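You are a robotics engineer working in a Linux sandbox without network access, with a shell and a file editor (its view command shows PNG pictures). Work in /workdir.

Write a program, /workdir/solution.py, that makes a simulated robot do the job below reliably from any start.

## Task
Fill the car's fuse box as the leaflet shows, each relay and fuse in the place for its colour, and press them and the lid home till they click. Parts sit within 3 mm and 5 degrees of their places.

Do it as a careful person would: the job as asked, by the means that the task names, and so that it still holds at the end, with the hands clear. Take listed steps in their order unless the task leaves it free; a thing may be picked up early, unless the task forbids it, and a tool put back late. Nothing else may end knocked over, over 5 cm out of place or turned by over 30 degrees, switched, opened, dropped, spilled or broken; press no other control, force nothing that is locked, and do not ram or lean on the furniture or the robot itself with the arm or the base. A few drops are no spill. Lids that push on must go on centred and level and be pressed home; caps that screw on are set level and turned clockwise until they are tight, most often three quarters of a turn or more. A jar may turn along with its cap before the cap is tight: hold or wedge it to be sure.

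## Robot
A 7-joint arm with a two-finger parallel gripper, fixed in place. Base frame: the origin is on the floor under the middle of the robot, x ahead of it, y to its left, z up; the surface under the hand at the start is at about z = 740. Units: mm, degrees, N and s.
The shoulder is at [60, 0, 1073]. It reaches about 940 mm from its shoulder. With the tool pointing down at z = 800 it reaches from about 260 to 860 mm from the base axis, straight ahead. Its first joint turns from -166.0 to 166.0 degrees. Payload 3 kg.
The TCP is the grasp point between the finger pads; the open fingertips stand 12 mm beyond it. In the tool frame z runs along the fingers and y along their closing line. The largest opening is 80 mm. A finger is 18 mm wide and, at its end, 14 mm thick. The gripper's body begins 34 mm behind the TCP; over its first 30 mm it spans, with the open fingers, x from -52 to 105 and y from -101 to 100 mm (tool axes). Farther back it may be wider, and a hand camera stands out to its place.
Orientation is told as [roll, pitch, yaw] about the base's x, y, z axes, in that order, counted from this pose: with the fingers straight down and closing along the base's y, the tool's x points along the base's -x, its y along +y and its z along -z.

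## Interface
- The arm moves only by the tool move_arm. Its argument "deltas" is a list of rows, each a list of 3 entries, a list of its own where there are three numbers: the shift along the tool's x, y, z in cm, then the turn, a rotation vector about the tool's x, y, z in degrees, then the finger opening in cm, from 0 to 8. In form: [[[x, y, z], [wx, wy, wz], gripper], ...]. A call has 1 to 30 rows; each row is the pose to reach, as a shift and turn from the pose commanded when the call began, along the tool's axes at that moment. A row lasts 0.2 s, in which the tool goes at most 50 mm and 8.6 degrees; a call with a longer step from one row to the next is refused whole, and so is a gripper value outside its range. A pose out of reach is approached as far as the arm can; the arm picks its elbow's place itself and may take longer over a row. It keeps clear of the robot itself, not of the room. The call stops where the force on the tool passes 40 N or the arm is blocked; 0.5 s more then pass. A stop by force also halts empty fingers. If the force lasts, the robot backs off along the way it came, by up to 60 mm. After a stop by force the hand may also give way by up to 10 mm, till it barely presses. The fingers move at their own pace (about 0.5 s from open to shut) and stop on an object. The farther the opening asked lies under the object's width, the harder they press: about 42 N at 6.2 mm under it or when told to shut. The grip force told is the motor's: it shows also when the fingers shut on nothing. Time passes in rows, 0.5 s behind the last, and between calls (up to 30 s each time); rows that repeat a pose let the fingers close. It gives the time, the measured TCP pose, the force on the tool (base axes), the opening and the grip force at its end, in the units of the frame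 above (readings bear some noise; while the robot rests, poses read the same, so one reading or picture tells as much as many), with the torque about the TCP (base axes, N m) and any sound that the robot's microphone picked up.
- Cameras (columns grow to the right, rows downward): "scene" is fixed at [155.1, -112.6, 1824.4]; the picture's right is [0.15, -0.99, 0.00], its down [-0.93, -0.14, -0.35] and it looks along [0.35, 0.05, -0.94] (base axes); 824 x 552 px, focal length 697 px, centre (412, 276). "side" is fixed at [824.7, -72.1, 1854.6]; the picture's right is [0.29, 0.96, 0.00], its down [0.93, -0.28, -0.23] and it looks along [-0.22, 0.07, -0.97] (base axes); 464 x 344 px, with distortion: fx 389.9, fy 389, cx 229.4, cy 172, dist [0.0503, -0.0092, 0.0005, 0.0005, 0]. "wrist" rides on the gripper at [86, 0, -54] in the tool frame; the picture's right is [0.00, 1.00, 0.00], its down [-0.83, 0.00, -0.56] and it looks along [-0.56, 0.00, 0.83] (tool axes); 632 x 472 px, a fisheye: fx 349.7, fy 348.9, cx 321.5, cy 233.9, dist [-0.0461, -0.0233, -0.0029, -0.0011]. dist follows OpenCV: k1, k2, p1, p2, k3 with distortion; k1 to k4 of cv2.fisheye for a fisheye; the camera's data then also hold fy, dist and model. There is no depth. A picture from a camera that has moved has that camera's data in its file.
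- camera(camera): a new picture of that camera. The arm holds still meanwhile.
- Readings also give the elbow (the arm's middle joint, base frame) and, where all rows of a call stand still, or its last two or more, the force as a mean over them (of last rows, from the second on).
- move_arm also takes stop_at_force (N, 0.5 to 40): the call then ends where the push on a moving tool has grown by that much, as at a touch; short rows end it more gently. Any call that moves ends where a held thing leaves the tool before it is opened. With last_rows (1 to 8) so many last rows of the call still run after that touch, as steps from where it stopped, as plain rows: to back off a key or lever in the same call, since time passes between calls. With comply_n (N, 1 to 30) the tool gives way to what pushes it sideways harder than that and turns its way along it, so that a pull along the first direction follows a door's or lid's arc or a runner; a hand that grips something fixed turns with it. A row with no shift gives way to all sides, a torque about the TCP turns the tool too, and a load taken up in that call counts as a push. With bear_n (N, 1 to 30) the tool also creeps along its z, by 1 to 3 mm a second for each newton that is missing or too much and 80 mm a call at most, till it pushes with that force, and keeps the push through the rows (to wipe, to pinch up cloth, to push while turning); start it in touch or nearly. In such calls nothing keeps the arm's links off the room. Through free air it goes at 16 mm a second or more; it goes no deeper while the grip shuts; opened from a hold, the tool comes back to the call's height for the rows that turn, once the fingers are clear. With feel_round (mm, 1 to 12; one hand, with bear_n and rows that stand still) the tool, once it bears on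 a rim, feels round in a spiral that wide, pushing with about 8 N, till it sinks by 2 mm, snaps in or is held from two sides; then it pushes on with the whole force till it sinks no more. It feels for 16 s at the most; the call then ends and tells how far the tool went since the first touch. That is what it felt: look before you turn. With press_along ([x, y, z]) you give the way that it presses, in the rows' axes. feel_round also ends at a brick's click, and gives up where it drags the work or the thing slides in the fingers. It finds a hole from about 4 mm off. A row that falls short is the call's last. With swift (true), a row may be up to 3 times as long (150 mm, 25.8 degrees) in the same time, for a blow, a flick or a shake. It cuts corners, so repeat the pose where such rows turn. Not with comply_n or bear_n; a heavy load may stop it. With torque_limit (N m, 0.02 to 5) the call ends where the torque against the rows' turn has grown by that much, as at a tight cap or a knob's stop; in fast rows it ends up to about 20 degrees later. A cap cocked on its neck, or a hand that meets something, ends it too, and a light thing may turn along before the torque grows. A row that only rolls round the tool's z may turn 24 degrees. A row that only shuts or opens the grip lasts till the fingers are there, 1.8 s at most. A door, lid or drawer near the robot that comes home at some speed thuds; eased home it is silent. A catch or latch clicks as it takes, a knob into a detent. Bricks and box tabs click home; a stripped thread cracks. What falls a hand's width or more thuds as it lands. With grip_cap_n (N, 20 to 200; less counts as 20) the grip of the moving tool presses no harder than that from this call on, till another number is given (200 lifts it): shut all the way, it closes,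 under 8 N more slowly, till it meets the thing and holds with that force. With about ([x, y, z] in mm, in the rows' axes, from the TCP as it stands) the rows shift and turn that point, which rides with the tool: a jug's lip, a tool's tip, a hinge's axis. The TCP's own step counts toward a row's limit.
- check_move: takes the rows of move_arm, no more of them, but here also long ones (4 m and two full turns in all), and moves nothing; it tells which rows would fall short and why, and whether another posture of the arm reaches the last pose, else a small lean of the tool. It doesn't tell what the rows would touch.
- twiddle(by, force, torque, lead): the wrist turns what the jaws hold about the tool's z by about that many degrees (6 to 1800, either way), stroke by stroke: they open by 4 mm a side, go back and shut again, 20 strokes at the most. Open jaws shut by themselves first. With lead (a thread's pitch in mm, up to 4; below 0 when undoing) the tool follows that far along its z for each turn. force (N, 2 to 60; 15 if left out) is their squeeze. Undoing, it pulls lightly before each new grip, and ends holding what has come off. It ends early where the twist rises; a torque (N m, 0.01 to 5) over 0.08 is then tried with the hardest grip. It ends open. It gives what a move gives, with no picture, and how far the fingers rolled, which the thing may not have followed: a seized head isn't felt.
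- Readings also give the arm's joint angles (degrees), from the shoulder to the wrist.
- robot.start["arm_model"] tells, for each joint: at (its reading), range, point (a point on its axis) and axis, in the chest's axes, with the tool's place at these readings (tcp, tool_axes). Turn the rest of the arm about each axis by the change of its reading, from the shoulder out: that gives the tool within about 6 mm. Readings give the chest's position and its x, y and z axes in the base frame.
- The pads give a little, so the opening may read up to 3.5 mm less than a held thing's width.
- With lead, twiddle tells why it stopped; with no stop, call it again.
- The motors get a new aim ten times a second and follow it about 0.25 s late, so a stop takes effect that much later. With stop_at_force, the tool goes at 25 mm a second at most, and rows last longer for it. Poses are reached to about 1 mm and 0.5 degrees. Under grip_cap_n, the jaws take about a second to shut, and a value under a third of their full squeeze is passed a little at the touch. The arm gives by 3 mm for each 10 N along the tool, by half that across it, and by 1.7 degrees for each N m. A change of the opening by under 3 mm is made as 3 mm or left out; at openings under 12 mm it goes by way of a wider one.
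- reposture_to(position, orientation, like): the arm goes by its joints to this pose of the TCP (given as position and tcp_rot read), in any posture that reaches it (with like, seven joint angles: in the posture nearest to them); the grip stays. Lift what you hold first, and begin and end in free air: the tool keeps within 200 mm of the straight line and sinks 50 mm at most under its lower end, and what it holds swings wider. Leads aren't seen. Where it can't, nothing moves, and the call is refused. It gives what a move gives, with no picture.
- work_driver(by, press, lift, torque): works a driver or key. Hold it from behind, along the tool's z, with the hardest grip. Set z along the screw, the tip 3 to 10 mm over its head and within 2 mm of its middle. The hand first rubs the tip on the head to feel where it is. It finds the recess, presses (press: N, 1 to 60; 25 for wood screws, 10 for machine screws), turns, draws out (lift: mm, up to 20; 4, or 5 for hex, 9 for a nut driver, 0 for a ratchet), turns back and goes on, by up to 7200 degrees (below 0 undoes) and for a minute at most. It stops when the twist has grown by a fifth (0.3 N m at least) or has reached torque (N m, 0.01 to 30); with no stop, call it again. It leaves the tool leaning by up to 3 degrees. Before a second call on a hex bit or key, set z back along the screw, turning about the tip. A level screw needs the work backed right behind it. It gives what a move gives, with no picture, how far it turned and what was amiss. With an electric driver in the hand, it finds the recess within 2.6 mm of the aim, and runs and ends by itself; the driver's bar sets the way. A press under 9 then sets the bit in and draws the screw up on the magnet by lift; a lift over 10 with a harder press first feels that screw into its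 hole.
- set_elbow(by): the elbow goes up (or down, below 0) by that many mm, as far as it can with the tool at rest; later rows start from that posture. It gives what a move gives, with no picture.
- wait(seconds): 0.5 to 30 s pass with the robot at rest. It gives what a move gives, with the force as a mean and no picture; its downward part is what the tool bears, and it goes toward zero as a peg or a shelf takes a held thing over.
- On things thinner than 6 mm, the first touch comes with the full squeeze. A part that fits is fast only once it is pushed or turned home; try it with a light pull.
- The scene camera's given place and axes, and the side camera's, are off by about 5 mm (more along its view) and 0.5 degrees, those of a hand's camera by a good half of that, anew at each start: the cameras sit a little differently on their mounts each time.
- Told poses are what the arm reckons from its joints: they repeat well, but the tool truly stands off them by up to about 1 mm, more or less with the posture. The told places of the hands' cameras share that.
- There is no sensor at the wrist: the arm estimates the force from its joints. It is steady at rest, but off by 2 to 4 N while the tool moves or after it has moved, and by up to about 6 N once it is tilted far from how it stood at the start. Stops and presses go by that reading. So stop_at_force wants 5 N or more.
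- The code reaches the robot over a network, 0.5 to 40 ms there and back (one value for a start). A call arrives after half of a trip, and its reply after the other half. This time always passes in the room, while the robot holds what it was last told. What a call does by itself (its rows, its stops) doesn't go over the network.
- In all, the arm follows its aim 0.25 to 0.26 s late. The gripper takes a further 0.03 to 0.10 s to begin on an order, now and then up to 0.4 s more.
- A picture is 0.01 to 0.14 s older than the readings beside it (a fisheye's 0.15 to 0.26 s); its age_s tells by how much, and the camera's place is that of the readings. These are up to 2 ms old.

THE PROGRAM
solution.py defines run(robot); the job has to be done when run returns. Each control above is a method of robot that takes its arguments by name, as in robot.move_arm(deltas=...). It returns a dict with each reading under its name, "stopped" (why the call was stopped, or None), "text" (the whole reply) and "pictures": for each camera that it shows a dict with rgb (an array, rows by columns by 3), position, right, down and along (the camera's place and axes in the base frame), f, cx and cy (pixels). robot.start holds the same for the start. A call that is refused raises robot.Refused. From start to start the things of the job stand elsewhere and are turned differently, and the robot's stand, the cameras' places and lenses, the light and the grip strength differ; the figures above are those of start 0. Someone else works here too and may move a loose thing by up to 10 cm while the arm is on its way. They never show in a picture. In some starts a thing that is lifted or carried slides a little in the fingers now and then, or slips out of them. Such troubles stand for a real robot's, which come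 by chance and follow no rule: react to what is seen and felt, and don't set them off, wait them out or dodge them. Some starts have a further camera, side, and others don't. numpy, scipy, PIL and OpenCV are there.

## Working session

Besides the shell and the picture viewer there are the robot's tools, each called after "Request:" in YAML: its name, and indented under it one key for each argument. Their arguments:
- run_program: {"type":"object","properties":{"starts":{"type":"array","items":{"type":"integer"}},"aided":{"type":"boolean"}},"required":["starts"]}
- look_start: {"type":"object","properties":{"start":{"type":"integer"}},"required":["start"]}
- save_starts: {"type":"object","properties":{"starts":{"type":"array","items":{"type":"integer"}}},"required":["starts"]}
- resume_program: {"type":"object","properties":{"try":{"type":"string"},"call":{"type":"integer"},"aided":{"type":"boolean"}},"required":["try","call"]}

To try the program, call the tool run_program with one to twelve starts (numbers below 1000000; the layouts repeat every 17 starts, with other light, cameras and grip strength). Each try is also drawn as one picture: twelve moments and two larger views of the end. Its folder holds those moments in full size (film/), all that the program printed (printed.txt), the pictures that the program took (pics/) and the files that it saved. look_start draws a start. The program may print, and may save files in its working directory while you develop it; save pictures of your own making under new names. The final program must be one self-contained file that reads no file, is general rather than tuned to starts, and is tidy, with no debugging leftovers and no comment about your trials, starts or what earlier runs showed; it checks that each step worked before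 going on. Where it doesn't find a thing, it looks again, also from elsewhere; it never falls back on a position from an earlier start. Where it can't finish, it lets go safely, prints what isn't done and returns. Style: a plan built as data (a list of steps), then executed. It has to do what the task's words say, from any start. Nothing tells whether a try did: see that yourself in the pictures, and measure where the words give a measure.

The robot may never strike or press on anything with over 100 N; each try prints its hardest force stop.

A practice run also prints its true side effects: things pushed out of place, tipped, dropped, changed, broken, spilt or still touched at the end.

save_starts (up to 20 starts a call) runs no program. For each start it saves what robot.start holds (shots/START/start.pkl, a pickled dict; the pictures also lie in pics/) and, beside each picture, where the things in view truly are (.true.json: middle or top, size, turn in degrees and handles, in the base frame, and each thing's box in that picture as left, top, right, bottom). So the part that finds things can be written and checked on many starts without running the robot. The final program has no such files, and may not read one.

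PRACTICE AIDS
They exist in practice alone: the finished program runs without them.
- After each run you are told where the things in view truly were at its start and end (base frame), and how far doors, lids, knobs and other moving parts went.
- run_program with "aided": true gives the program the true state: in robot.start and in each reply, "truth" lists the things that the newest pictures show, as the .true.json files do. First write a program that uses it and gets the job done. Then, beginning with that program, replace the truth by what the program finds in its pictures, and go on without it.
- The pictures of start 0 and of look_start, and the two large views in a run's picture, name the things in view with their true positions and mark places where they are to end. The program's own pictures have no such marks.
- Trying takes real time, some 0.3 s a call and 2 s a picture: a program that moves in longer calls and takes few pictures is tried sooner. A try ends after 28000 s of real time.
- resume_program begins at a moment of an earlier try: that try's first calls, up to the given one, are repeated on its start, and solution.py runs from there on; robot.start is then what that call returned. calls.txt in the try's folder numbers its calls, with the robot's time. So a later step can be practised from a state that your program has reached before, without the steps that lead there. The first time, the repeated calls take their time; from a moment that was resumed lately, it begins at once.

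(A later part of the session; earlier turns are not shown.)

```bash
cd /workdir; cat src/60_space.py src/65_plans.py
```

```text
# ---------------------------------------------------------------- room for the hand

def surface(low, high, step):
    """Points all over the faces of a block."""
    axes = [np.linspace(a, b, int(np.ceil((b - a) / step)) + 1) for a, b in zip(low, high)]
    points = np.stack(np.meshgrid(*axes), axis=-1).reshape(-1, 3)
    return points[np.any((points == low) | (points == high), axis=1)]


FINGER = np.vstack([surface(*shape, step) for shape, step in zip(hand_blocks(0)[3:6], (3.6, 7, 8))])
BODY = np.vstack([surface(*block((64, 202, 30), z=-64), 10.5), surface(*block((64, 202, 40), z=-104), 22),
                  surface(*block((73, 80, 60), x=68.5, z=-109), 13), surface(*block((21, 70, 60), x=-42.5, z=-106), 14),
                  surface(*block((104, 104, 70), z=-174), 26), surface(*block((124, 124, 110), z=-284), 40)])
WRIST = surface(np.full(3, -70.0), np.full(3, 70.0), 47)
PAD = np.stack(np.meshgrid(np.linspace(-8, 8, 9), [0.0], np.linspace(-4.5, 11.5, 17)), axis=-1).reshape(-1, 3)


def upward(R):
    """The steepest way out from between the pads of a hand so turned."""
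    return unit(UP - R[..., 1] * R[..., 2:, 1])


class Relief:
    """The height of the things on the table, each widened by a margin in millimetres."""

    def __init__(self, around, items, margins=(1, 4, 14)):
        self.around = around
        self.origin = around.grid.origin
        heights = np.full((1601, 1601), TABLE, np.float32)
        for pose, (low, high) in [(item.pose, shape) for item in items for shape in item.blocks]:
            spread = pose.apply(corners(low, high))[:, :2] - self.origin
            (x0, y0), (x1, y1) = np.clip([spread.min(axis=0), spread.max(axis=0) + 2], 0, 1600).astype(int)
            columns, rows = np.meshgrid(np.arange(x0, x1), np.arange(y0, y1))
            above = np.dstack([columns + self.origin[0], rows + self.origin[1], np.full(rows.shape, 2000.0)])
            top = 2000 - entry(pose.inverse().apply(above), -pose.R[2], low, high)
            heights[y0:y1, x0:x1] = np.maximum(heights[y0:y1, x0:x1], top)
        self.tight, self.easy, self.wide = (cv2.dilate(heights, np.ones((2 * m + 1,) * 2, np.uint8)) for m in margins)

    def under(self, points, heights):
        cells = np.clip(np.rint(points[..., :2] - self.origin), 0, 1600).astype(np.int32)
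        return heights[cells[..., 1], cells[..., 0]]

    def spacing(self, points):
        """How far these points are from the nearest thing on the table."""
        grid = self.around.grid
        taken = (self.under(grid.places, self.easy) > TABLE) | self.around.taken
        return sample(np.float32(ndimage.distance_transform_edt(~taken) * grid.cell), grid.cells(points))

    @staticmethod
    def fingers(hands, opening):
        spread = np.asarray(opening)[..., None, None] / 2 * hands.R[..., None, :, 1]
        return np.concatenate([hands.apply(FINGER) + spread, hands.apply(FINGER * [1, -1, 1]) - spread], axis=-2)

    @staticmethod
    def body(hands):
        return np.concatenate([hands.apply(BODY), posture(hands).wrist[..., None, :] + WRIST], axis=-2)

    def gap(self, points, heights):
        """The least height of each set of points over the things."""
        return np.min(points[..., 2] - self.under(points, heights), axis=-1)

    def clutter_gap(self, points):
        """The least height of each set of points over the table and what else stands on it."""
        return np.min(points[..., 2] - self.around.height(points), axis=-1)

    def bulk(self, hands, opening, load):
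        """Points all over the hands; load is points of a held thing in the tool frame."""
        return np.concatenate([self.fingers(hands, opening), self.body(hands), hands.apply(load)], axis=-2)

    def room(self, points):
        """How far each set of points could sink with a wide berth to everything."""
        return np.minimum(self.gap(points, self.wide), self.clutter_gap(points))

    def airy(self, hands, opening, load):
        """Which hands are well clear of everything."""
        points = self.bulk(hands, opening, load)
        return (self.room(points) > 12) & (self.around.off_walls(points) > 30)


def choices(**options):
    """Every combination of the options, as one array for each."""
    return [grid.ravel() for grid in np.meshgrid(*(np.array(v, float) for v in options.values()), indexing="ij")]


def cheapest(costs, judge, batch=200, limit=8000):
    """The best result of judge, which can only add to these costs; tries the cheap entries first."""
    order, best_cost, best = np.argsort(costs)[:limit], np.inf, None
    for start in range(0, len(order), batch):
        index = order[start:start + batch]
        index = index[costs[index] < best_cost]
        if not len(index):
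            break
        extra, result = judge(index)
        k = np.argmin(costs[index] + extra)
        if costs[index[k]] + extra[k] < best_cost:
            best_cost = costs[index[k]] + extra[k]
            best = result(k, best_cost)
    return best


# ---------------------------------------------------------------- choosing grasps and places

@dataclass
class Grasp:
    """A hand pose with the openings before and after closing."""
    hand: Pose
    opening: float
    width: float
    cost: float
    force: float = 200.0


def shunned(hands, failures, radius=12.0):
    """A cost for hand poses like those that have failed before."""
    cost = np.zeros(len(hands.p))
    for failed in failures:
        alike = np.abs(dot(hands.R[..., 1], failed.R[:, 1])) * dot(hands.R[..., 2], failed.R[:, 2])
        cost += 1.5 * np.exp(-(1 - alike) / 0.03 - (norm(hands.p - failed.p) / radius) ** 2)
    return cost


def crowding(relief, hands, opening):
    """A cost for hands that come close to things; infinite where they would touch."""
    fingers, body = relief.fingers(hands, opening), relief.body(hands)
    gap = relief.gap(fingers, relief.tight)
    free = (gap > 0.3) & (relief.gap(body, relief.easy) > 1.8) & (relief.around.off_walls(body) > 15)
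    cost = (0.1 * np.clip(1.8 - gap, 0, 2) + 0.6 * (relief.gap(fingers, relief.easy) < 0.3) + 0.08 * np.clip(6 - relief.gap(body, relief.wide), 0, 6)
            + 0.06 * np.maximum(0, -relief.clutter_gap(fingers)) + 0.1 * np.maximum(0, 4 - relief.clutter_gap(body)))
    return np.where(free, cost, np.inf)


def pad_contact(hands, part_pose, axis, low, high):
    """The area over which the poorer of the two pads meets a block's faces across this axis."""
    local = part_pose.inverse() @ hands
    pads, closing = local.apply(PAD), local.R[:, None, :, 1]
    others = np.arange(3) != axis
    areas = []
    for face in (low[axis], high[axis]):
        hits = (pads + closing * ((face - pads[..., axis]) / closing[..., axis])[..., None])[..., others]
        areas.append(2.0 * np.all((hits > low[others]) & (hits < high[others]), axis=-1).sum(axis=1))
    return np.minimum(*areas)


def plan_head_grasp(part, relief, seats, failures=()):
    """A grasp from which the part can go straight into one of its seats (its two ways round)."""
    kind = part.kind
    flip, pitch, across, rise, gap = choices(flip=(0, 180), pitch=np.arange(-24, 25, 6), across=np.arange(-10, 11),
                                             rise=(2.5,), gap=(5, 3))
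    R = hand_turn(flip, pitch)
    overhang = 12 * np.cos(np.radians(pitch)) + 9 * np.abs(np.sin(np.radians(pitch)))
    depth = np.minimum(4.0, kind.seat + kind.half[2] - BOX_TOP - overhang - rise)
    grips = Pose(np.stack([across, 0 * across, kind.half[2] - depth], axis=1), R)
    hands = part.pose @ grips
    contact = pad_contact(hands, part.pose, 1, -kind.half, kind.half)
    seated = np.min([strain(seat @ grips) + 0.5 * ((seat @ grips).R[:, :, 0] @ seats[0].R[:, 0] < 0) for seat in seats],
                    axis=0)
    costs = (0.02 * np.abs(pitch) + 0.03 * np.abs(across) + 0.3 * (gap < 4) + 40 / np.maximum(contact, 1)
             + strain(hands) + seated + shunned(hands, failures) + np.where(contact < 45, np.inf, 0))
    width = 2 * kind.half[1]

    def judge(index):
        opening = width + 2 * gap[index]
        shut = relief.gap(relief.fingers(hands[index], width), relief.tight) > 0.3
        return (np.where(shut, crowding(relief, hands[index], opening), np.inf),
                lambda k, cost: Grasp(hands[index[k]], opening[k], width, cost))

    return cheapest(costs, judge)


def laying_tilt(faces):
    """Degrees by which a part must drop onto its broad face, given that face's normal in the tool frame."""
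    pitch = np.arange(-30, 51, 5)
    ups = hand_turn(0 * pitch, pitch)[:, 2]
    return np.degrees(np.arccos(np.clip(np.abs(faces @ ups.T).max(axis=-1), 0, 1)))


def plan_lift(part, relief, failures=()):
    """Any grasp from above that takes the part up."""
    kind, pose = part.kind, part.pose
    axis, side, skew, pitch, roll, along, gap = choices(
        axis=[k for k in range(3) if abs(pose.R[2, k]) < 0.75], side=(-1, 1), skew=np.arange(-40, 41, 10),
        pitch=(0, -10, 10, -20, 20, -30, 30, 42), roll=(0, -6, 6, -12, 12, -20, 20), along=(0, -4, 4, -8, 8), gap=(5, 2.5))
    axis = axis.astype(int)
    closing = pose.R.T[axis] * side[:, None]
    slope = np.degrees(np.arcsin(closing[:, 2]))
    R = hand_turn(heading(closing) - 90 + skew, pitch, roll)
    outline = pose.apply(kind.corners)
    spans = R[:, :, 1] @ (outline - pose.p).T
    width = spans.max(axis=1) - spans.min(axis=1)
    hands = Pose(pose.p + R[:, :, 1] * (spans.max(axis=1) - width / 2)[:, None] - 8 * R[:, :, 2]
                 + along[:, None] * np.cross(upward(R), R[:, :, 1]), R)
    costs = (np.array([0.4, 0.0, 1.0 if kind is FUSE else 3.0])[axis] + 0.03 * np.abs(skew) + 0.012 * np.abs(pitch) + 0.01 * np.abs(roll)
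             + 0.05 * np.abs(roll - slope) + np.where(axis == 2, 0.2, 0.05) * np.abs(along) + 0.4 * (gap < 4)
             + np.interp(laying_tilt(pose.R[:, 0] @ R), [0, 10, 42, 50], [0, 0, 0.8, 2.5])
             + strain(hands) + shunned(hands, failures))

    def judge(index):
        trial, opening = hands[index], width[index] + 2 * gap[index]
        trial = trial.shifted(upward(trial.R) * ((outline[:, 2].min() + 12 - trial.p[:, 2]))[:, None])
        for _ in range(2):
            lack = np.max([0.8 - relief.gap(relief.fingers(trial, span), relief.tight) for span in (opening, width[index])]
                          + [2.2 - relief.gap(relief.body(trial), relief.easy)], axis=0)
            trial = trial.shifted(upward(trial.R) * (np.maximum(lack, 0) / upward(trial.R)[:, 2])[:, None])
        contact = np.zeros(len(index))
        for k in set(axis[index]):
            same = axis[index] == k
            contact[same] = pad_contact(trial[same], pose, k, -kind.half, kind.half)
            if k == 2:
                pins = pad_contact(trial[same], pose, k, kind.prongs[0] - [2.5, 0, 0], kind.prongs[1] + [2.5, 0, 0])
                contact[same] = np.minimum(contact[same], np.where(pins > 60, 2 * pins, 0))
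        extra = np.interp(contact, [30, 60, 120], [2.5, 0.9, 0]) + crowding(relief, trial, opening) + strain(trial)
        return (np.where(contact < 30, np.inf, extra),
                lambda k, cost: Grasp(trial[k], opening[k], width[index[k]], cost, 20.0 if axis[index[k]] == 2 else 200.0))

    return cheapest(costs, judge)


@dataclass
class Drag:
    """Shut fingers on top of a part, and the shift that draws it into the open."""
    hand: Pose
    shift: np.ndarray
    cost: float


def plan_drag(part, relief, failures=()):
    """A way to slide a part that the fingers cannot get round to where they can."""
    kind, pose = part.kind, part.pose
    bearing, length = choices(bearing=np.arange(0, 360, 10), length=(20, 35, 50, 70, 95))
    shifts = length[:, None] * level(bearing)
    outline = pose.apply(np.vstack([surface(low + np.minimum(2, (high - low) / 2), high - np.minimum(2, (high - low) / 2), 7)
                                    for low, high in part.blocks]))
    swept = outline + shifts[:, None, None] * np.linspace(0.1, 1, 10)[:, None, None]
    blocked = np.mean(relief.under(swept, relief.tight) > swept[..., 2] + 1, axis=-1).max(axis=-1)
    smothered = np.mean(relief.around.height(swept[:, 3:]) > TABLE + 1, axis=(1, 2))
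    ends = pose.p + shifts
    way_costs = (np.interp(relief.spacing(ends), [12, 25, 42], [3, 0.8, 0]) + 40 * blocked + 6 * smothered + 0.006 * length
                 + np.interp(reach(ends), [770, 860], [0, 1]) + np.where(relief.around.inside(ends) > 45, 0, np.inf))
    way, yaw, pitch, roll = choices(way=np.argsort(way_costs)[:24], yaw=np.arange(0, 360, 15),
                                    pitch=(0, -12, 12, -22, 22, -32, 32), roll=(0, -8, 8))
    way, R = way.astype(int), hand_turn(yaw, pitch, roll)
    tips = corners(*block((18, 28, 0), z=12)) @ np.swapaxes(R, 1, 2)
    weights = np.exp(-(tips[..., 2:] - tips[..., 2:].min(axis=1, keepdims=True)))
    top = pose.p + kind.half[np.argmax(np.abs(pose.R[2]))] / np.abs(pose.R[2]).max() * UP
    hands = Pose(top - (tips * weights).sum(axis=1) / weights.sum(axis=1), R)
    costs = (1.4 + way_costs[way] + 0.012 * np.abs(pitch) + 0.04 * np.abs(roll) + strain(hands)
             + strain(hands.shifted(shifts[way])) + shunned(hands, failures))

    def judge(index):
        extra = np.max([crowding(relief, hands[index].shifted(share * shifts[way[index]]), 0.0)
                        for share in np.linspace(0, 1, 5)], axis=0)
        return extra, lambda k, cost: Drag(hands[index[k]], shifts[way[index[k]]], cost)

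    return cheapest(costs, judge, batch=100, limit=3000)


def plan_seating(kind, held, width, seats, relief):
    """Which of its two ways round the held part can be pushed home in, if any."""
    hands = stack(seats) @ held.inverse()
    steady = (abs(width + 0.8 - 2 * kind.half[1]) < 1.2 and abs(held.R[1, 1]) > 0.99 and held.R[2, 2] < -0.85)
    fingers, body = relief.fingers(hands, width + 5), relief.body(hands)
    free = (relief.gap(fingers, relief.tight) > -0.8) & (relief.gap(body, relief.easy) > 1) & (relief.clutter_gap(body) > 0)
    costs = np.where(free & steady, strain(hands) + 0.5 * (hands.R[:, :, 0] @ seats[0].R[:, 0] < 0), np.inf)
    return int(np.argmin(costs)) if np.isfinite(costs.min()) else None


def plan_lid_grasp(lid, relief, failures=()):
    """A grasp across the lid's handle."""
    flip, pitch, roll, along = choices(flip=(0, 180), pitch=(0, -8, 8, -16, 16, -24, 24, -32, 32),
                                       roll=(0, -5, 5, -10, 10), along=(0, -9, 9, -18, 18))
    R = hand_turn(flip, pitch, roll)
    width, opening = 13.7, 30.0
    lowest = np.min(relief.fingers(Pose(np.zeros((len(R), 3)), R), opening)[..., 2], axis=1)
    hands = lid.pose @ Pose(np.stack([along, 0 * along, LID_HEIGHT + 2.5 - lowest], axis=1), R)
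    costs = 0.03 * np.abs(pitch) + 0.2 * np.abs(roll) + 0.04 * np.abs(along) + strain(hands) + shunned(hands, failures)
    return cheapest(costs, lambda index: (crowding(relief, hands[index], opening),
                                          lambda k, cost: Grasp(hands[index[k]], opening, width, cost)))


def berths(kind):
    """Poses, in the lid's frame, of a part that lies on the lid with its head near an edge."""
    inset = 13 + kind.half[2]
    places = [(side * (95.5 - inset), y, 90 - 90 * side) for side in (1, -1) for y in (0, -30, 30)]
    places += [(x, side * (58.5 - inset), 90 * side) for side in (1, -1) for x in (-62, 62)]
    return stack([Pose(np.array([x, y, LID_HEIGHT + kind.half[0]]), turn("z", yaw) @ turn("y", 90))
                  for x, y, yaw in places])


def end_on(rests):
    """Nearly level hands that take lying parts by the head."""
    return Pose(rests.p + 10 * rests.R[..., 2] + 8 * UP, hand_turn(heading(rests.R[..., 2]), 78.0))


def berth_costs(rests, relief):
    """How hard it is to reach the heads of parts that lie like this."""
    hands = end_on(rests)
    costs = 0
    for swing in (-10, 0, 10):
        swung = Pose(hands.p, turn("z", swing) @ hands.R)
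        body = relief.body(swung)
        room = np.min([relief.gap(body, relief.easy), relief.clutter_gap(body), relief.around.off_walls(body) - 60], axis=0)
        costs = costs + np.minimum(strain(swung) + 3.0 * (room < 4), 3.0 if swing else np.inf) / (2 if swing else 1)
    return costs


def plan_lay(kind, held, width, rests, rest_costs, relief):
    """The hand pose that sets a held part down at one of the rests, on its broad face if it can."""
    rest, face, tip, tilt = choices(rest=range(len(rest_costs)), face=(0, 180, 90, 270),
                                    tip=(0, -8, 8, -16, 16, -25, 25, -40, 40), tilt=(0, -8, 8, -16, 16, -25, 25, -40, 40))
    rest = rest.astype(int)
    lying = Pose(rests.p[rest], rests.R[rest] @ turn("z", face + tip) @ turn("y", tilt))
    hands = lying @ held.inverse()
    floor = rests.p[rest, 2] - kind.half[0]
    lowest = np.min(lying.apply(kind.corners)[..., 2], axis=1)
    hands = hands.shifted((floor + 0.6 - lowest)[:, None] * UP)
    costs = (rest_costs[rest] + 3.0 * (face % 180 > 0) + 0.03 * np.abs(tip) + 0.04 * np.abs(tilt) + strain(hands)
             + np.where(hands.R[:, 2, 2] < -0.1, 0, np.inf))
    opening = width + 9

    def judge(index):
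        trial = hands[index]
        drop = np.max([0.6 - relief.gap(relief.fingers(trial, opening), relief.easy),
                       2.5 - relief.gap(relief.body(trial), relief.easy), np.zeros(len(index))], axis=0)
        trial = trial.shifted(drop[:, None] * UP)
        return (np.where(drop < 10, 0.25 * drop + crowding(relief, trial, opening), np.inf),
                lambda k, cost: Grasp(trial[k], opening, width, cost))

    return cheapest(costs, judge)


def plan_free_spot(near, relief, opening, failures):
    """An upright hand with its fingertips just above a bare part of the table."""
    r, bearing = choices(r=np.arange(320, 641, 20), bearing=azimuth(near) + np.arange(-75, 76, 3))
    places = SHOULDER + r[:, None] * level(bearing)
    places[:, 2] = TABLE + 14
    hands = Pose(places, hand_turn(bearing))
    bare = np.minimum(relief.spacing(places), relief.around.inside(places) - 40)
    costs = np.interp(bare, [20, 60, 110], [6, 1.5, 0]) + 0.002 * norm(places - near) + shunned(hands, failures, 60)
    return cheapest(costs + strain(hands),
                    lambda index: (crowding(relief, hands[index], opening), lambda k, cost: hands[index[k]]), batch=40)


def plan_station(box, parts, relief, held, failures=()):
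    """The hand pose that sets the held lid down where it can serve as a rest for turning parts."""
    around = relief.around
    r, bearing, yaw = choices(r=np.arange(280, 661, 20), bearing=azimuth(box.pose.p) + np.arange(-75, 76, 3),
                              yaw=np.arange(0, 180, 15))
    places = SHOULDER + r[:, None] * level(bearing)
    places[:, 2] = TABLE
    lids = Pose(places, turn("z", yaw))
    outline = lids.apply(surface(*block((191, 117, 0)), 30))
    spacing = relief.spacing(outline).min(axis=1)
    margin = around.inside(outline).min(axis=1)
    costs = (np.interp(spacing, [12, 30, 60], [3, 1, 0]) + np.interp(margin, [8, 25, 45], [3, 0.7, 0])
             + 0.004 * np.abs(wrap(bearing - azimuth(box.pose.p))) + np.where((spacing < 12) | (margin < 8), np.inf, 0)
             + np.interp(r, [300, 380], [1, 0]))
    hands = stack([lids @ Pose(np.zeros(3), turn("z", flip)) @ held.inverse() for flip in (0, 180)])
    strains = strain(hands)
    flips = np.argmin(strains, axis=0)
    hands = hands[flips, np.arange(len(flips))]
    costs += strains.min(axis=0) + shunned(hands, failures, 80)
    for part in parts:
        costs += np.interp(norm(outline - part.pose.p).min(axis=1), [30, 70, 125], [2, 0.5, 0])
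    ends = berths(FUSE)[[0, 3]]

    def judge(index):
        extra = np.array([berth_costs(lids[index] @ ends[k], relief) for k in range(2)])
        return extra.min(axis=0) + 0.05 * np.minimum(extra.max(axis=0), 6), lambda k, cost: hands[index[k]]

    return cheapest(costs, judge, batch=60)


def plan_view(target, start, relief, opening, load, things, taken, height, failures):
    """A hand pose that shows the target well, from another side than the cameras that have taken it."""
    yaw, pitch, slant, rise = choices(yaw=azimuth(target) + np.arange(-105, 196, 20), pitch=(0, -15, 15),
                                      slant=(12, 25, 40), rise=(height, 1.3 * height, 1.7 * height))
    eyes = target + rise[:, None] * (UP - np.tan(np.radians(slant))[:, None] * level(yaw))
    R = hand_turn(yaw, pitch)
    hands = Pose(eyes - R @ CAMERA_ON_HAND, R)
    costs = (0.02 * np.abs(slant + pitch - 28) + 0.01 * np.abs(pitch) + 0.015 * np.abs(slant - 25) + 1.5 * (rise / height - 1)
             + 0.003 * np.abs(wrap(yaw, azimuth(target) + 45) - wrap(hand_angles(start.R)[0], azimuth(start.p) + 45))
             + strain(hands) + shunned(hands, failures, 40) + np.where((slant + pitch > 3) & (slant + pitch < 45), 0, np.inf))
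    for eye in taken:
        costs += 2.0 * np.exp(-(norm(unit(eyes - target) - unit(eye - target)) / 0.5) ** 2)

    def judge(index):
        hidden = [any(thing.hides(target[None], eye)[0] for thing in things) for eye in eyes[index]]
        return (np.where(relief.airy(hands[index], opening, load), 3.0 * np.array(hidden), np.inf),
                lambda k, cost: hands[index[k]])

    return cheapest(costs, judge, batch=40)


def plan_backdrop(hand, spot, relief, opening, load):
    """A pose near this one in which the hand's camera sees nothing but the table behind a spot of the tool frame."""
    x, y, yaw = choices(x=np.arange(-300, 301, 20), y=np.arange(-300, 301, 20), yaw=(0, -30, 30, -60, 60))
    hands = Pose(hand.p + np.stack([x, y, 0 * x], axis=1), turn("z", yaw) @ hand.R)
    eyes, targets = hands.apply([CAMERA_ON_HAND]), hands.apply(spot + np.array([[0, 0, -14], [0, 0, 5], [0, 0, 27]]))
    behind = eyes + (targets - eyes) * (eyes[..., 2:] - TABLE) / np.maximum(eyes[..., 2:] - targets[..., 2:], 10)
    bare = np.minimum(relief.spacing(behind), relief.around.inside(behind)).min(axis=1)
    costs = 0.004 * np.hypot(x, y) + 0.006 * np.abs(yaw) + np.interp(bare, [0, 40, 65], [4, 0.6, 0]) + strain(hands)
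    return cheapest(costs, lambda index: (np.where(relief.airy(hands[index], opening, load), 0, np.inf),
                                          lambda k, cost: hands[index[k]]), batch=40)
```

```bash
cd /workdir; grep -v "^view\|push" runs/023_start21/log.txt | cut -c1-190 | sed -n '1,400p' | awk '/green relay home/{f=1} f' | head -90
```

```text
===== press the green relay home
check relay stand 671 0.73 [-0.2  -0.28  0.  ] -0.08
measure green relay 2 0.76 [650.1  274.96 774.45] [-0.12 -0.05  0.08] [ 0. -0.  1.]
take green relay 200.0 0.14 [135.   0.   0.] short 0.0 off [0.4  0.14 0.45]
  width 27.4 for 28.0 [-0.6 -0.2  0.2]
!!!!! the arm stopped on its way (stopped in row 12: the held thing left the tool; the commanded pose is now the measured one) [536.3 373.6 855.6] [-0.4  1.2  0. ] -8.08
check box 676 0.58 [ 0.2 -0.1  0. ] -0.02
check relay stand 541 0.79 [0.26 0.19 0.  ] 0.14
check lid 190 0.46 [-0.15  0.39  0.  ] 0.46
measure green relay 2 0.19 [536.26 373.42 750.12] [-0.12 -0.28  2.12] [-1. -0. -0.]
check box 2499 0.65 [-0.18 -0.29  0.  ] 0.08
check relay stand 1392 0.81 [-0.05  0.    0.  ] -0.05
check lid 836 0.62 [ 0.66 -0.31  0.  ] -0.3
search [('green relay', array([523., 401., 754.]), 0.64)]
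!!!!! the green relay was not where it had been [647.1 445.6 954. ] [-1.2  0.  -1. ] -33.36
check box 1054 0.54 [-0.08  0.41  0.  ] -0.11
check relay stand 413 0.78 [-0.25 -0.05  0.  ] -0.19
check lid 178 0.53 [-0.41  0.07  0.  ] -0.17
measure green relay 2 0.62 [522.85 400.91 754.57] [-0.04  0.22  0.64] [ 0.  1. -0.]
  touch 8 6.63 [-0.3  0.2 -0.3]
  touch 9 6.53 [-0.9  0.2  1.2]
drag green relay 1.95 [18.79  6.84  0.  ] [90.  0.  0.] short 6.53
  dragged [12.9  4.4  2.7] [-0.2 -0.9  3.5] stopped in row 6: the force on the tool changed by as much as was asked; the commanded pose now lies on the row's line, as far along as the tool g
check box 734 0.54 [ 0.01 -0.29  0.  ] 0.08
check relay stand 549 0.7 [0.02 0.27 0.  ] 0.21
check lid 123 0.45 [0.06 0.07 0.  ] 0.25
measure green relay 2 0.69 [534.39 404.74 754.72] [-0.08 -0.13  0.15] [ 0.  1. -0.]
take green relay 200.0 3.0 [148.   0.   0.] short 0.0 off [ 0.51 -0.04  0.  ]
  width 19.6 for 20.0 [0.2 0.6 0. ]
  held green relay 0.72 [-0.58  0.69 -1.31] [-0.17  0.69  0.61] [-0.44  0.22 -0.84] 0.0
check lid 118 0.74 [-0.32 -0.02  0.  ] -0.18
  touch 8 0.51 [-0.4 -0.3  0.3]
lay green relay 3.08 [-46.  -0.  -0.] short 0.51
check lid 359 0.68 [ 0.47 -0.28  0.  ] 0.0
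measure green relay 2 0.74 [454.76 188.39 802.23] [-0.75 -0.78 -0.37] [ 0.  1. -0.]
take green relay 200.0 3.0 [136.   0.   0.] short 0.0 off [0.24 0.51 0.9 ]
  width 19.6 for 20.0 [-0.2  0.6 -0.9]
  held green relay 0.76 [ 0.28  0.79 -1.  ] [-0.18  0.79  0.04] [ 0.42 -0.04  0.4 ] 0.0
check lid 137 0.6 [-0.5   0.14  0.  ] 0.05
lay green relay 3.05 [136.  -0.   0.] short 0.0
check lid 499 0.69 [0.22 0.06 0.  ] -0.08
measure green relay 2 0.75 [434.59 168.69 802.59] [ 0.03  0.25 -0.32] [-0.  1. -0.]
take green relay 200.0 2.97 [136.   0.   0.] short 0.0 off [0.11 0.41 0.11]
  width 19.6 for 20.0 [-0.2  0.3 -0.7]
  held green relay 0.76 [ 0.4   0.57 -1.72] [0.2  0.57 0.27] [-0.07 -0.34  0.3 ] 0.0
check lid 135 0.6 [-0.11  0.    0.  ] 0.01
lay green relay 3.1 [135.   0.  -0.] short 0.0
check lid 395 0.73 [0.52 0.14 0.  ] 0.04
measure green relay 2 0.74 [477.94 210.47 802.44] [ 0.17  0.06 -0.28] [ 0.  1. -0.]
take green relay 200.0 2.99 [136.   0.   0.] short 0.0 off [-0.34  0.83  0.46]
  width 19.6 for 20.0 [-0.6 -1.2  1.1]
  held green relay 0.49 [1.61 0.51 0.84] [0.77 0.51 2.87] [-0.39 -2.21 -0.1 ] 0.07
check lid 131 0.63 [-0.47 -0.13  0.  ] 0.14
  touch 8 13.53 [-0.1  1.2 -0.8]
  touch 9 13.43 [-0.9 -0.7  2.2]
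lay green relay 3.0 [-45.   3.  -0.] short 13.43
check lid 383 0.64 [0.18 0.02 0.  ] -0.17
measure green relay 2 0.67 [336.53 265.02 802.44] [  0.04  -1.   -13.1 ] [ 0.  1. -0.]
  touch 8 0.01 [-1.3  1.  -0.4]
take green relay 200.0 3.12 [136.  10.   0.] short 0.01 off [-0.34  0.31 -0.18]
  width 19.6 for 20.0 [-1.4  0.9 -1.3]
  held green relay 0.75 [ 1.37  0.72 -1.04] [-0.61  0.72 -0.43] [-0.57  0.16 -0.84] 0.0
check lid 138 0.68 [-0.32 -0.04  0.  ] -0.12
lay green relay 3.36 [-46.  10.  -1.] short 0.0
check lid 389 0.71 [1.24 0.17 0.  ] 0.38
measure green relay 2 0.71 [476.11 210.38 802.39] [-0.8  -0.27 -0.86] [-0.  1. -0.]
take green relay 200.0 2.99 [134.   0.   0.] short 0.0 off [-0.01 -0.48 -0.19]
  width 19.6 for 20.0 [-1.8  0.  -0.5]
  held green relay 0.76 [ 0.09  0.34 -2.58] [ 0.42  0.34 -0.39] [-0.03  0.22 -0.07] 0.0
check lid 131 0.62 [-0.4   0.12  0.  ] 0.06
lay green relay 3.27 [135.  -0.  -0.] short 0.0
check lid 500 0.69 [0.81 0.4  0.  ] 0.22
measure green relay 2 0.76 [436.02 169.04 802.52] [ 0.18  0.65 -0.46] [-0.  1. -0.]
take green relay 200.0 2.98 [-44.   0.   0.] short 0.0 off [-0.22 -0.14  0.28]
  width 19.6 for 20.0 [-0.1 -0.1 -1.3]
  held green relay 0.73 [-0.06  0.62 -1.77] [0.01 0.62 0.05] [-0.47  0.71 -1.2 ] 0.01
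check lid 118 0.76 [-0.45  0.26  0.  ] -0.0
lay green relay 3.15 [-46.  -1.  -0.] short 0.0
check lid 431 0.66 [ 0.36 -0.03  0.  ] 0.09
measure green relay 2 0.73 [434.95 169.53 802.58] [-0.92 -0.39  0.21] [-0.  1. -0.]
take green relay 200.0 2.97 [134.   0.   0.] short 0.0 off [ 0.05 -0.23  1.12]
  width 19.6 for 20.0 [-1.1  0.2 -1.1]
  held green relay 0.75 [-0.2   0.67 -1.42] [-0.08  0.67 -0.05] [-0.42  0.26  0.21] 0.0
check lid 130 0.63 [-0.36 -0.09  0.  ] 0.08
lay green relay 3.08 [136.  -0.  -0.] short 0.0
check lid 395 0.71 [0.4  0.14 0.  ] -0.28
measure green relay 2 0.74 [458.02 190.96 802.54] [ 0.14  0.11 -0.18] [-0.  1. -0.]
take green relay 200.0 2.98 [136.   0.   0.] short 0.0 off [ 0.28 -0.66 -0.04]
  width 19.6 for 20.0 [-0.3  0.2 -0.1]
  held green relay 0.76 [-0.18  0.35 -2.17] [ 0.48  0.35 -0.04] [ 0.15 -0.2   0.08] 0.0
```

```bash
cd /workdir; cat src/45_things.py src/50_parts.py
```

```text
# ---------------------------------------------------------------- the things of the job

BOX_TOP = TABLE + 50
RELAY_POCKETS = [(34.0 * k, 32.0) for k in np.arange(5) - 2]
FUSE_POCKETS = [(21.0 * k, -24.0) for k in np.arange(8) - 3.5]
RELAY_SLOTS = [(50.0 * k, -75.0) for k in range(-2, 3)]
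FUSE_SLOTS = list(product((-60.0, -20.0, 20.0, 60.0), (-30.0, 30.0)))

BOX = Shape([block((185, 110, 20), z=30), block((197, 122, 13), z=17), block((250, 165, 17)),
             block((241, 28, 4), z=17)],
            [block((21.6, 29.6, 0), x, y, 50) for x, y in RELAY_POCKETS]
            + [block((10.5, 30.5, 0), x, y, 50) for x, y in FUSE_POCKETS], step=5,
            holes=[(x, y, 34) for x, y in RELAY_POCKETS] + [(x, y, 32.3) for x, y in FUSE_POCKETS])
FUSE_STAND = Shape([block((170, 120, 15), z=8), block((180, 130, 8))], step=5,
                   holes=[(x, y, 10.3) for x, y in FUSE_SLOTS])
RELAY_STAND = Shape([block((236, 44, 13), y=-75, z=8), block((245, 210, 8))],
                    [block((10.8, 22.4, 0), x, y, 21) for x, y in RELAY_SLOTS], step=5,
                    holes=[(x, y, 10) for x, y in RELAY_SLOTS])
LID_HEIGHT = 47.5
HANDLE = block((59.5, 13.7, 17), z=LID_HEIGHT)
LID = Shape([HANDLE, block((191, 117, LID_HEIGHT))], opaque=[HANDLE])
FIXTURES = [("box", BOX, 0.3), ("fuse stand", FUSE_STAND, 0.35), ("relay stand", RELAY_STAND, 0.27)]


class Item:
    """Anything with a shape and a pose."""

    def hides(self, points, eye):
        back = self.pose.inverse()
        points, hidden = back.apply(points), False
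        for low, high in self.shape.opaque:
            hidden |= entry(points, back.apply(eye) - points, low + 0.7, high - 0.7) < 1
        return hidden


@dataclass(eq=False)
class Thing(Item):
    name: str
    shape: Shape
    pose: Pose

    @property
    def blocks(self):
        return self.shape.blocks


class Kind:
    """A fuse or a relay. Its frame lies in the body's middle: x across, y along, z toward the head."""

    def __init__(self, name, body, pins, pin_size, seat):
        self.name = name
        self.half = np.array(body) / 2
        self.tip = self.half[2] + pin_size[2]
        self.seat = seat + self.tip
        pin_blocks = [block(pin_size, x, y, -self.tip) for x, y in pins]
        self.look = self.half - [0.35, 0.18, 0.18]
        self.shape = Shape([(-self.look, self.look)] + pin_blocks, step=2.2, opaque=[(-self.look, self.look)])
        self.prongs = np.min([low for low, _ in pin_blocks], 0), np.max([high for _, high in pin_blocks], 0)
        self.corners = np.vstack([corners(-self.half, self.half), corners(*self.prongs)])
        self.pins = [((x, y + side * pin_size[1] / 2, -self.half[2] - pin_size[2] * share), 2, pin_size[2] / 3)
                     for x, y in pins for side in (-1, 1) for share in (0.25, 0.5, 0.75)]
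        self.pins += [((x, y, -self.tip), 1, pin_size[1]) for x, y in pins]


FUSE = Kind("fuse", (8.9, 29, 21.7), [(0, -8.2), (0, 8.2)], (0.4, 8.2, 12.7), seat=772.3)
RELAY = Kind("relay", (20, 28, 26), list(product((-3.8, 3.8), (-7.9, 7.9))), (0.4, 5, 11), seat=774)


@dataclass(eq=False)
class Part(Item):
    kind: Kind
    colour: str
    pose: Pose = None
    score: float = 0.0
    drags: int = 0
    misses: int = 0

    @property
    def name(self):
        return f"{self.colour} {self.kind.name}"

    @property
    def shape(self):
        return self.kind.shape

    @property
    def blocks(self):
        return [(-self.kind.half, self.kind.half), self.kind.prongs]


# Each colour as a stretch in the plane of log(red / green) and log(blue / green), both taken
# relative to the table's wood, with the range of its log brightness.
COLOURS = {
    "blue": ((-0.27, 0.57), (-0.8, 0.9), 0.13, (-1.3, 1.0)),
    "green": ((-0.42, -0.03), (-1.05, -0.5), 0.16, (-1.8, 1.0)),
    "yellow": ((0.03, -0.55), (0.1, -1.7), 0.13, (-1.5, 1.0)),
    "orange": ((0.4, -0.4), (0.58, -1.5), 0.11, (-1.0, 1.0)),
    "red": ((0.6, 0.1), (1.4, -0.05), 0.18, (-1.5, 1.0)),
    "white": ((-0.1, 0.24), (-0.02, 0.16), 0.07, (0.0, 1.0)),
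    "black": ((-0.12, 0.26), (0.1, -0.02), 0.1, (-3.0, -0.55)),
}


def tones(rgb, wood, span):
    """Chroma and log brightness of a picture, relative to the table's wood within span pixels."""
    logs = np.log(rgb / wood + 0.03).astype(np.float32)
    chroma, brightness = logs[..., [0, 2]] - logs[..., 1:2], logs.mean(axis=-1)
    wooden = np.exp(2 * np.minimum(brightness, 0.3) - 0.5 * dot(chroma, chroma) / 0.12 ** 2)
    light = cv2.blur(wooden * brightness, (span, span)) / (cv2.blur(wooden, (span, span)) + 0.01)
    return chroma, brightness - light


def likeness(tone, colour):
    """From 0 to 1: how much these tones look like the colour."""
    (chroma, brightness), (start, end, width, (darkest, brightest)) = tone, COLOURS[colour]
    stretch, offset = np.subtract(end, start, dtype=np.float32), chroma - np.float32(start)
    rest = offset - np.clip(offset @ stretch / (stretch @ stretch), 0, 1)[..., None] * stretch
    excess = np.maximum(0, np.maximum(darkest - brightness, brightness - brightest))
    return np.exp(-0.5 * (dot(rest, rest) / width ** 2 + (excess / 0.15) ** 2))
# ---------------------------------------------------------------- the pose of a part

PATCH, PATCH_PIXEL = 128, 0.7
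SURE, CREDIBLE, DOUBTFUL = 0.5, 0.42, 0.3
RANDOM = np.random.default_rng(0)
QUARTER_TURNS = np.array([R for R in Rotation.create_group("O").as_matrix().round()
                          if R[np.argmax(np.abs(R[:, 0])), 0] > 0])


def ground(points, things):
    """Height of the table or of the things on it under these points."""
    height = np.full(points.shape[:-1], TABLE)
    for thing in things:
        local = thing.pose.inverse().apply(points)
        for low, high in thing.shape.blocks:
            inside = np.all((local[..., :2] > low[:2] + 1.5) & (local[..., :2] < high[:2] - 1.5), axis=-1)
            height = np.where(inside, np.maximum(height, thing.pose.p[2] + high[2]), height)
    return height


class Patch:
    """The surroundings of a spot in one picture, as maps of edge directions and of colour borders."""

    def __init__(self, view, spot, colour, wood, obstacles):
        along = unit(spot - view.camera.p)
        right = unit(np.cross(view.camera.R[:, 1], along))
        self.camera = Pose(view.camera.p, np.stack([right, np.cross(along, right), along], axis=1))
        distance = norm(spot - view.camera.p)
        self.focal = distance / PATCH_PIXEL
        steps = (np.arange(PATCH) - (PATCH - 1) / 2) * PATCH_PIXEL
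        points = spot + np.dstack(np.meshgrid(steps, steps)) @ self.camera.R[:, :2].T
        pixels = view.project(points)
        clear = sample(view.clear, pixels) > 0
        for thing in obstacles:
            hidden = thing.hides(points[::4, ::4] - 14 * along, view.camera.p)
            clear &= ~np.repeat(np.repeat(hidden, 4, axis=0), 4, axis=1)
        self.share = clear[44:-44, 44:-44].mean()
        self.weight = min(1.0, 300 / distance)
        rgb = cv2.GaussianBlur(sample(view.smooth, pixels), (0, 0), 0.8)
        logs = np.log(rgb + 25)
        gx, gy = (cv2.Sobel(logs, -1, dx, 1 - dx, scale=1 / 8) for dx in (1, 0))
        xx, yy, xy = dot(gx, gx), dot(gy, gy), dot(gx, gy)
        energy = xx + yy
        peak = 0.5 * energy + 0.5 * cv2.dilate(energy, np.ones((5, 5))) + 0.035 ** 2
        self.like = likeness(tones(rgb, wood, PATCH), colour)
        like = cv2.GaussianBlur(np.minimum(1, 1.5 * self.like), (0, 0), 1.0)
        borders = [cv2.Sobel(like, -1, dx, 1 - dx, scale=3 / 8) for dx in (1, 0)]
        sharp = (np.dstack([(xx - yy) / peak, 2 * xy / peak] + borders) * clear[..., None]).astype(np.float32)
        self.maps = {0: sharp, 1: 1.4 * cv2.GaussianBlur(sharp, (0, 0), 1.5),
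                     2: 2.2 * cv2.GaussianBlur(sharp, (0, 0), 3.2)}

    def tint(self, points):
        seen = self.camera.inverse().apply(points)
        return sample(self.like, self.focal * seen[:, :2] / seen[:, 2:] + (PATCH - 1) / 2).mean()

    def score(self, kind, poses, blur):
        """Length of the part's edges, in mm, that the picture bears out for each pose."""
        seen = self.camera.inverse() @ poses
        eye = unit(-np.einsum("hij,hi->hj", seen.R, seen.p))
        axes = seen.R[:, :2] - seen.p[:, :2, None] / seen.p[:, 2, None, None] * seen.R[:, 2:]
        length = np.hypot(axes[:, 0], axes[:, 1]) + 1e-6
        nx, ny = -axes[:, 1] / length, axes[:, 0] / length
        doubled = np.stack([nx * nx - ny * ny, 2 * nx * ny], axis=-1) * length[..., None]

        points, weights = [], []
        for axis, side_a, side_b in product(range(3), (-1, 1), (-1, 1)):
            a, b = (axis + 1) % 3, (axis + 2) % 3
            middle = np.zeros(3)
            middle[a], middle[b] = side_a * kind.look[a], side_b * kind.look[b]
            points += [middle + share * kind.half[axis] * np.eye(3)[axis] for share in (-0.75, -0.25, 0.25, 0.75)]
            front_a, front_b = side_a * eye[:, a] > 0, side_b * eye[:, b] > 0
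            rim, ridge = front_a ^ front_b, np.minimum(side_a * eye[:, a], side_b * eye[:, b]) > 0.15
            inward = -np.sign((axes[:, 0] @ middle) * nx[:, axis] + (axes[:, 1] @ middle) * ny[:, axis])
            border = np.stack([nx[:, axis], ny[:, axis]], axis=-1) * (inward * rim * length[:, axis])[:, None]
            weights.append(np.hstack([doubled[:, axis] * (rim + 0.5 * ridge)[:, None], border]) * kind.half[axis] / 2)
        pins, pin_axes, pin_lengths = (np.array(column) for column in zip(*kind.pins))
        local = np.vstack([np.vstack([points, pins]).T, np.ones(len(points) + len(pins))]).astype(np.float32)
        matrices = np.concatenate([seen.R, seen.p[..., None]], axis=2).astype(np.float32)
        q = (matrices.reshape(-1, 4) @ local).reshape(len(eye), 3, -1)
        depth = np.float32(self.focal) / q[:, 2]
        values = cv2.remap(self.maps[blur], q[:, 0] * depth + np.float32((PATCH - 1) / 2),
                           q[:, 1] * depth + np.float32((PATCH - 1) / 2), cv2.INTER_LINEAR)
        body = np.einsum("hekc,ehc->h", values[:, :48].reshape(-1, 12, 4, 4), np.float32(weights))
        run = (-kind.half[2] - pins[:, 2]) / np.where(np.abs(eye[:, 2:]) < 1e-3, 1e-3, eye[:, 2:])
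        shown = ((np.abs(pins[:, 0] + run * eye[:, :1]) > kind.half[0])
                 | (np.abs(pins[:, 1] + run * eye[:, 1:2]) > kind.half[1]))
        prongs = dot(values[:, 48:, :2], doubled[:, pin_axes]) * shown * np.abs(eye[:, :1]) ** 0.5
        return body + prongs @ pin_lengths * min(1.0, 18 / len(pins))


class PartSearch:
    """Searches the pictures for the pose of one part near a spot."""

    def __init__(self, kind, colour, spot, views, wood, things):
        self.kind, self.colour, self.spot, self.wood = kind, colour, spot, wood
        self.things = [thing for thing in things if norm((thing.pose.p - spot)[:2]) < 220]
        self.slots = [thing.pose @ Pose(hole + kind.tip * UP, np.eye(3)) for thing in self.things
                      for hole in thing.shape.holes if norm((thing.pose.apply(hole) - spot)[:2]) < 18]
        usable = [view for view in views if sample(view.clear, view.project(spot[None]))[0]]
        usable.sort(key=lambda view: norm(view.camera.p - spot))
        self.views, self.patches = [], []
        for view in usable:
            if len(self.views) < 6 and (patch := Patch(view, spot, colour, wood, self.things)).share > 0.6:
                self.views.append(view)
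                self.patches.append(patch)

    def evidence(self, poses, blur=0):
        total = sum(patch.weight * patch.score(self.kind, poses, blur) for patch in self.patches)
        return total / sum(patch.weight for patch in self.patches)

    def hover(self, poses):
        """How far each pose is above resting on the ground; upright pins may be down in a slot."""
        points = poses.apply(self.kind.corners)
        below = ground(points, self.things)
        hover = np.min(points[..., 2] - below, axis=-1)
        plugged = (poses.R[..., 2, 2] > 0.95) & (below.max(axis=-1) > TABLE + 20) & (hover < 0)
        return np.where(plugged, np.minimum(0, hover + 18), hover)

    def score(self, poses, blur=0):
        hover = self.hover(poses)
        return (self.evidence(poses, blur) - 4 * np.clip(-hover - 1.5, 0, 6) - 3 * np.clip(hover - 1.5, 0, 8)
                - 10 * (poses.R[:, 2, 2] < -0.9))

    def guesses(self, count):
        """Random poses of the part at rest, most of them on a broad face."""
        faces = np.array([turn("y", 90), turn("x", 90), np.eye(3), turn("x", 180)])
        lean = RANDOM.normal(size=(count, 3)) * [1, 1, 0] * RANDOM.choice([0, 10, 25], (count, 1))
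        R = (turn("z", RANDOM.uniform(0, 360, count)) @ spin(lean)
             @ faces[RANDOM.choice(4, count, p=[0.7, 0.15, 0.1, 0.05])])
        poses = Pose(self.spot + RANDOM.normal(size=(count, 3)) * [3, 3, 0], R)
        poses.p[:, 2] = TABLE
        poses = poses.shifted(-self.hover(poses)[:, None] * UP)
        for k, slot in enumerate(self.slots):
            poses.p[k], poses.R[k] = slot.p, slot.R
        return poses

    def climb(self, poses, blur, rounds, spread, tries=12):
        """Improve each pose by random steps; gives them with the best first."""
        count = len(poses.p)
        for size in spread * 0.8 ** np.arange(rounds):
            steps = RANDOM.normal(size=(count, tries, 6)) * size * RANDOM.choice([0.4, 1.0], (count, tries, 1))
            steps[:, 0] = 0
            trials = Pose((poses.p[:, None] + steps[..., :3]).reshape(-1, 3),
                          spin(3.5 * steps[..., 3:].reshape(-1, 3)) @ np.repeat(poses.R, tries, axis=0))
            scores = self.score(trials, blur).reshape(count, tries)
            poses = trials[np.arange(count) * tries + scores.argmax(axis=1)]
        return poses[np.argsort(-scores.max(axis=1))]

    def polish(self, pose):
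        """Fit the edges closely, with the fit's quality; a part that seems to be level is taken to be so."""
        pose, quality = fit_shape(self.kind.shape, pose, self.views, ANYHOW, (2, 1.2), self.things)
        upward = np.argmax(np.abs(pose.R[2]))
        tilt = np.cross(pose.R[:, upward] * np.sign(pose.R[2, upward]), UP)
        if norm(tilt) < 0.2:
            flat = Pose(pose.p, spin(np.degrees(np.arcsin(norm(tilt))) * unit(tilt)) @ pose.R)
            drop = self.hover(flat)
            freedom = ON_TABLE + [0, 0, 2.0 if flat.R[2, 2] > 0.9 else 0.3, 0, 0, 0]
            flat, flat_quality = fit_shape(self.kind.shape, flat.shifted(-drop * UP), self.views, freedom,
                                           (2, 1.2), self.things)
            if abs(drop) < 3.5 and flat_quality > 0.92 * quality:
                return flat, flat_quality
        return pose, quality

    def rate(self, pose, quality):
        """From 0 to about 0.75: how well outline, edges and colour bear out the part at rest in this pose."""
        inner = pose.apply(0.55 * corners(-self.kind.half, self.kind.half))
        tint = np.mean([patch.tint(inner) for patch in self.patches])
        outline = self.evidence(pose[None])[0] / (7 * self.kind.half.sum())
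        resting = np.interp(self.hover(pose[None])[0], [-8, -3, 3, 10], [0, 1, 1, 0.7])
        return (0.4 * outline + 0.6 * quality) * min(1.0, 0.3 + 2 * tint) * resting

    def anyhow(self):
        """The likeliest pose among all that the part can take here."""
        poses = self.guesses(3000)
        poses = self.climb(poses[np.argsort(-self.score(poses, 2))[:50]], 2, 4, 2.0)
        poses = self.climb(poses[:16], 1, 5, 1.3)[:6]
        poses = Pose(np.vstack([poses.p, np.repeat(poses.p[:1], len(QUARTER_TURNS), axis=0)]),
                     np.vstack([poses.R, poses.R[0] @ QUARTER_TURNS]))
        return self.climb(self.climb(poses, 1, 4, 1.2)[:8], 0, 6, 0.7, tries=20)[0]

    def best(self):
        """The likeliest pose and its rating."""
        if not self.views:
            return None, 0.0
        rough = self.anyhow()
        pose, quality = self.polish(rough)
        return pose, self.rate(rough, quality)

    def track(self, expected):
        """The pose in close pictures, where shadows hide colours, and the quality of its fit."""
        if not self.views:
            return expected, 0.0
        nearby = self.climb(self.climb(expected[None][[0] * 4], 1, 3, 1.0), 0, 5, 0.7)[0]
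        fits = [self.polish(pose) for pose in (expected, nearby, self.anyhow())]
        poses = stack([pose for pose, _ in fits])
        merit = (self.score(poses) / (7 * self.kind.half.sum()) + [quality for _, quality in fits]) + [0.06, 0.04, 0]
        return fits[np.argmax(merit)]
```

```bash
cd /workdir; cat dev/sum.sh; dev/sum.sh '023_*' 170 14; grep -c regrip runs/023*/log.txt
```

```text
#!/bin/bash
for f in /workdir/runs/$1/log.txt; do echo "--- $(basename $(dirname $f)) views $(grep -c '^view' $f) elbow-calls $(grep -c '^elbow' $f) drags $(grep -c '^drag' $f) lays $(grep -c '^lay' $f)"; awk '/^view/{v=$2} /^!!!!!|^reach|^put down/{print v": "$0}' $f | sed 's/  */ /g; s/!!!!! //' | cut -c1-${2:-110} | head -${3:-14}; done
--- 023_start21 views 154 elbow-calls 8 drags 2 lays 30
44: the black relay did not click [478. 493.8 827.5] [-1.7 -0.9 -0.4] -54.6
46: the black relay did not click [478. 493.7 834.3] [-0.6 -1.2 -1.3] -27.43
50: the arm stopped on its way (stopped in row 7: the held thing left the tool; the commanded pose is now the measured one) [495.2 257.7 856.5] [-1.3 0.2 0. ] 7.11
56: the black relay was not where it had been [385.4 332.6 954.2] [-0.2 0.2 -0.2] 6.52
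58: the arm stopped on its way (stopped in row 6: the held thing left the tool; the commanded pose is now the measured one) [554.8 271.7 810.8] [ 0. -0.6 -0.4] -26.55
64: the black relay was not where it had been [446.6 350.4 953.8] [-0.5 -0.4 0.4] -6.71
73: the arm stopped on its way (stopped in row 12: the held thing left the tool; the commanded pose is now the measured one) [536.3 373.6 855.6] [-0.4 1.2 0. ] -8.08
79: the green relay was not where it had been [647.1 445.6 954. ] [-1.2 0. -1. ] -33.36
--- 023_start27 views 103 elbow-calls 25 drags 0 lays 10
72: the green fuse did not click [ 582.9 -127.6 832.2] [ 1.4 -0.6 -1.5] -22.38
--- 023_start28 views 108 elbow-calls 22 drags 0 lays 9
19: the arm stopped on its way (stopped in row 5: the held thing left the tool; the commanded pose is now the measured one) [447. 231.2 840. ] [ 0.8 -1.7 -2.1] -54.95
25: the white relay was not where it had been [431.3 111.7 978.6] [-0.2 0.6 -1.1] 6.66
50: the black relay did not click [638.9 17.2 829.2] [ 0.6 -2. -1. ] -26.99
--- 023_start29 views 103 elbow-calls 13 drags 1 lays 9
68: the green fuse has slid in the fingers [461. 431.6 830.4] [ 0.3 -0.7 -1.5] -16.57
81: put down 3.9
--- 023_start30 views 97 elbow-calls 13 drags 0 lays 9
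--- 023_start31 views 115 elbow-calls 38 drags 3 lays 9
52: the orange fuse was not where it had been [ 444.2 -263.7 975.8] [ 2.8 0.6 -1. ] 6.15
97: the green fuse was not where it had been [ 330. -222.2 956.2] [ 0.5 -1.1 2.4] -31.58
--- 023_start32 views 109 elbow-calls 35 drags 0 lays 12
--- 023_start33 views 98 elbow-calls 17 drags 1 lays 8
43: the green relay has slid in the fingers [599. -74.8 831.2] [1.7 3.1 1.1] -11.78
runs/023_start21/log.txt:3
runs/023_start27/log.txt:0
runs/023_start28/log.txt:0
runs/023_start29/log.txt:0
runs/023_start30/log.txt:0
runs/023_start31/log.txt:0
runs/023_start32/log.txt:0
runs/023_start33/log.txt:0
```

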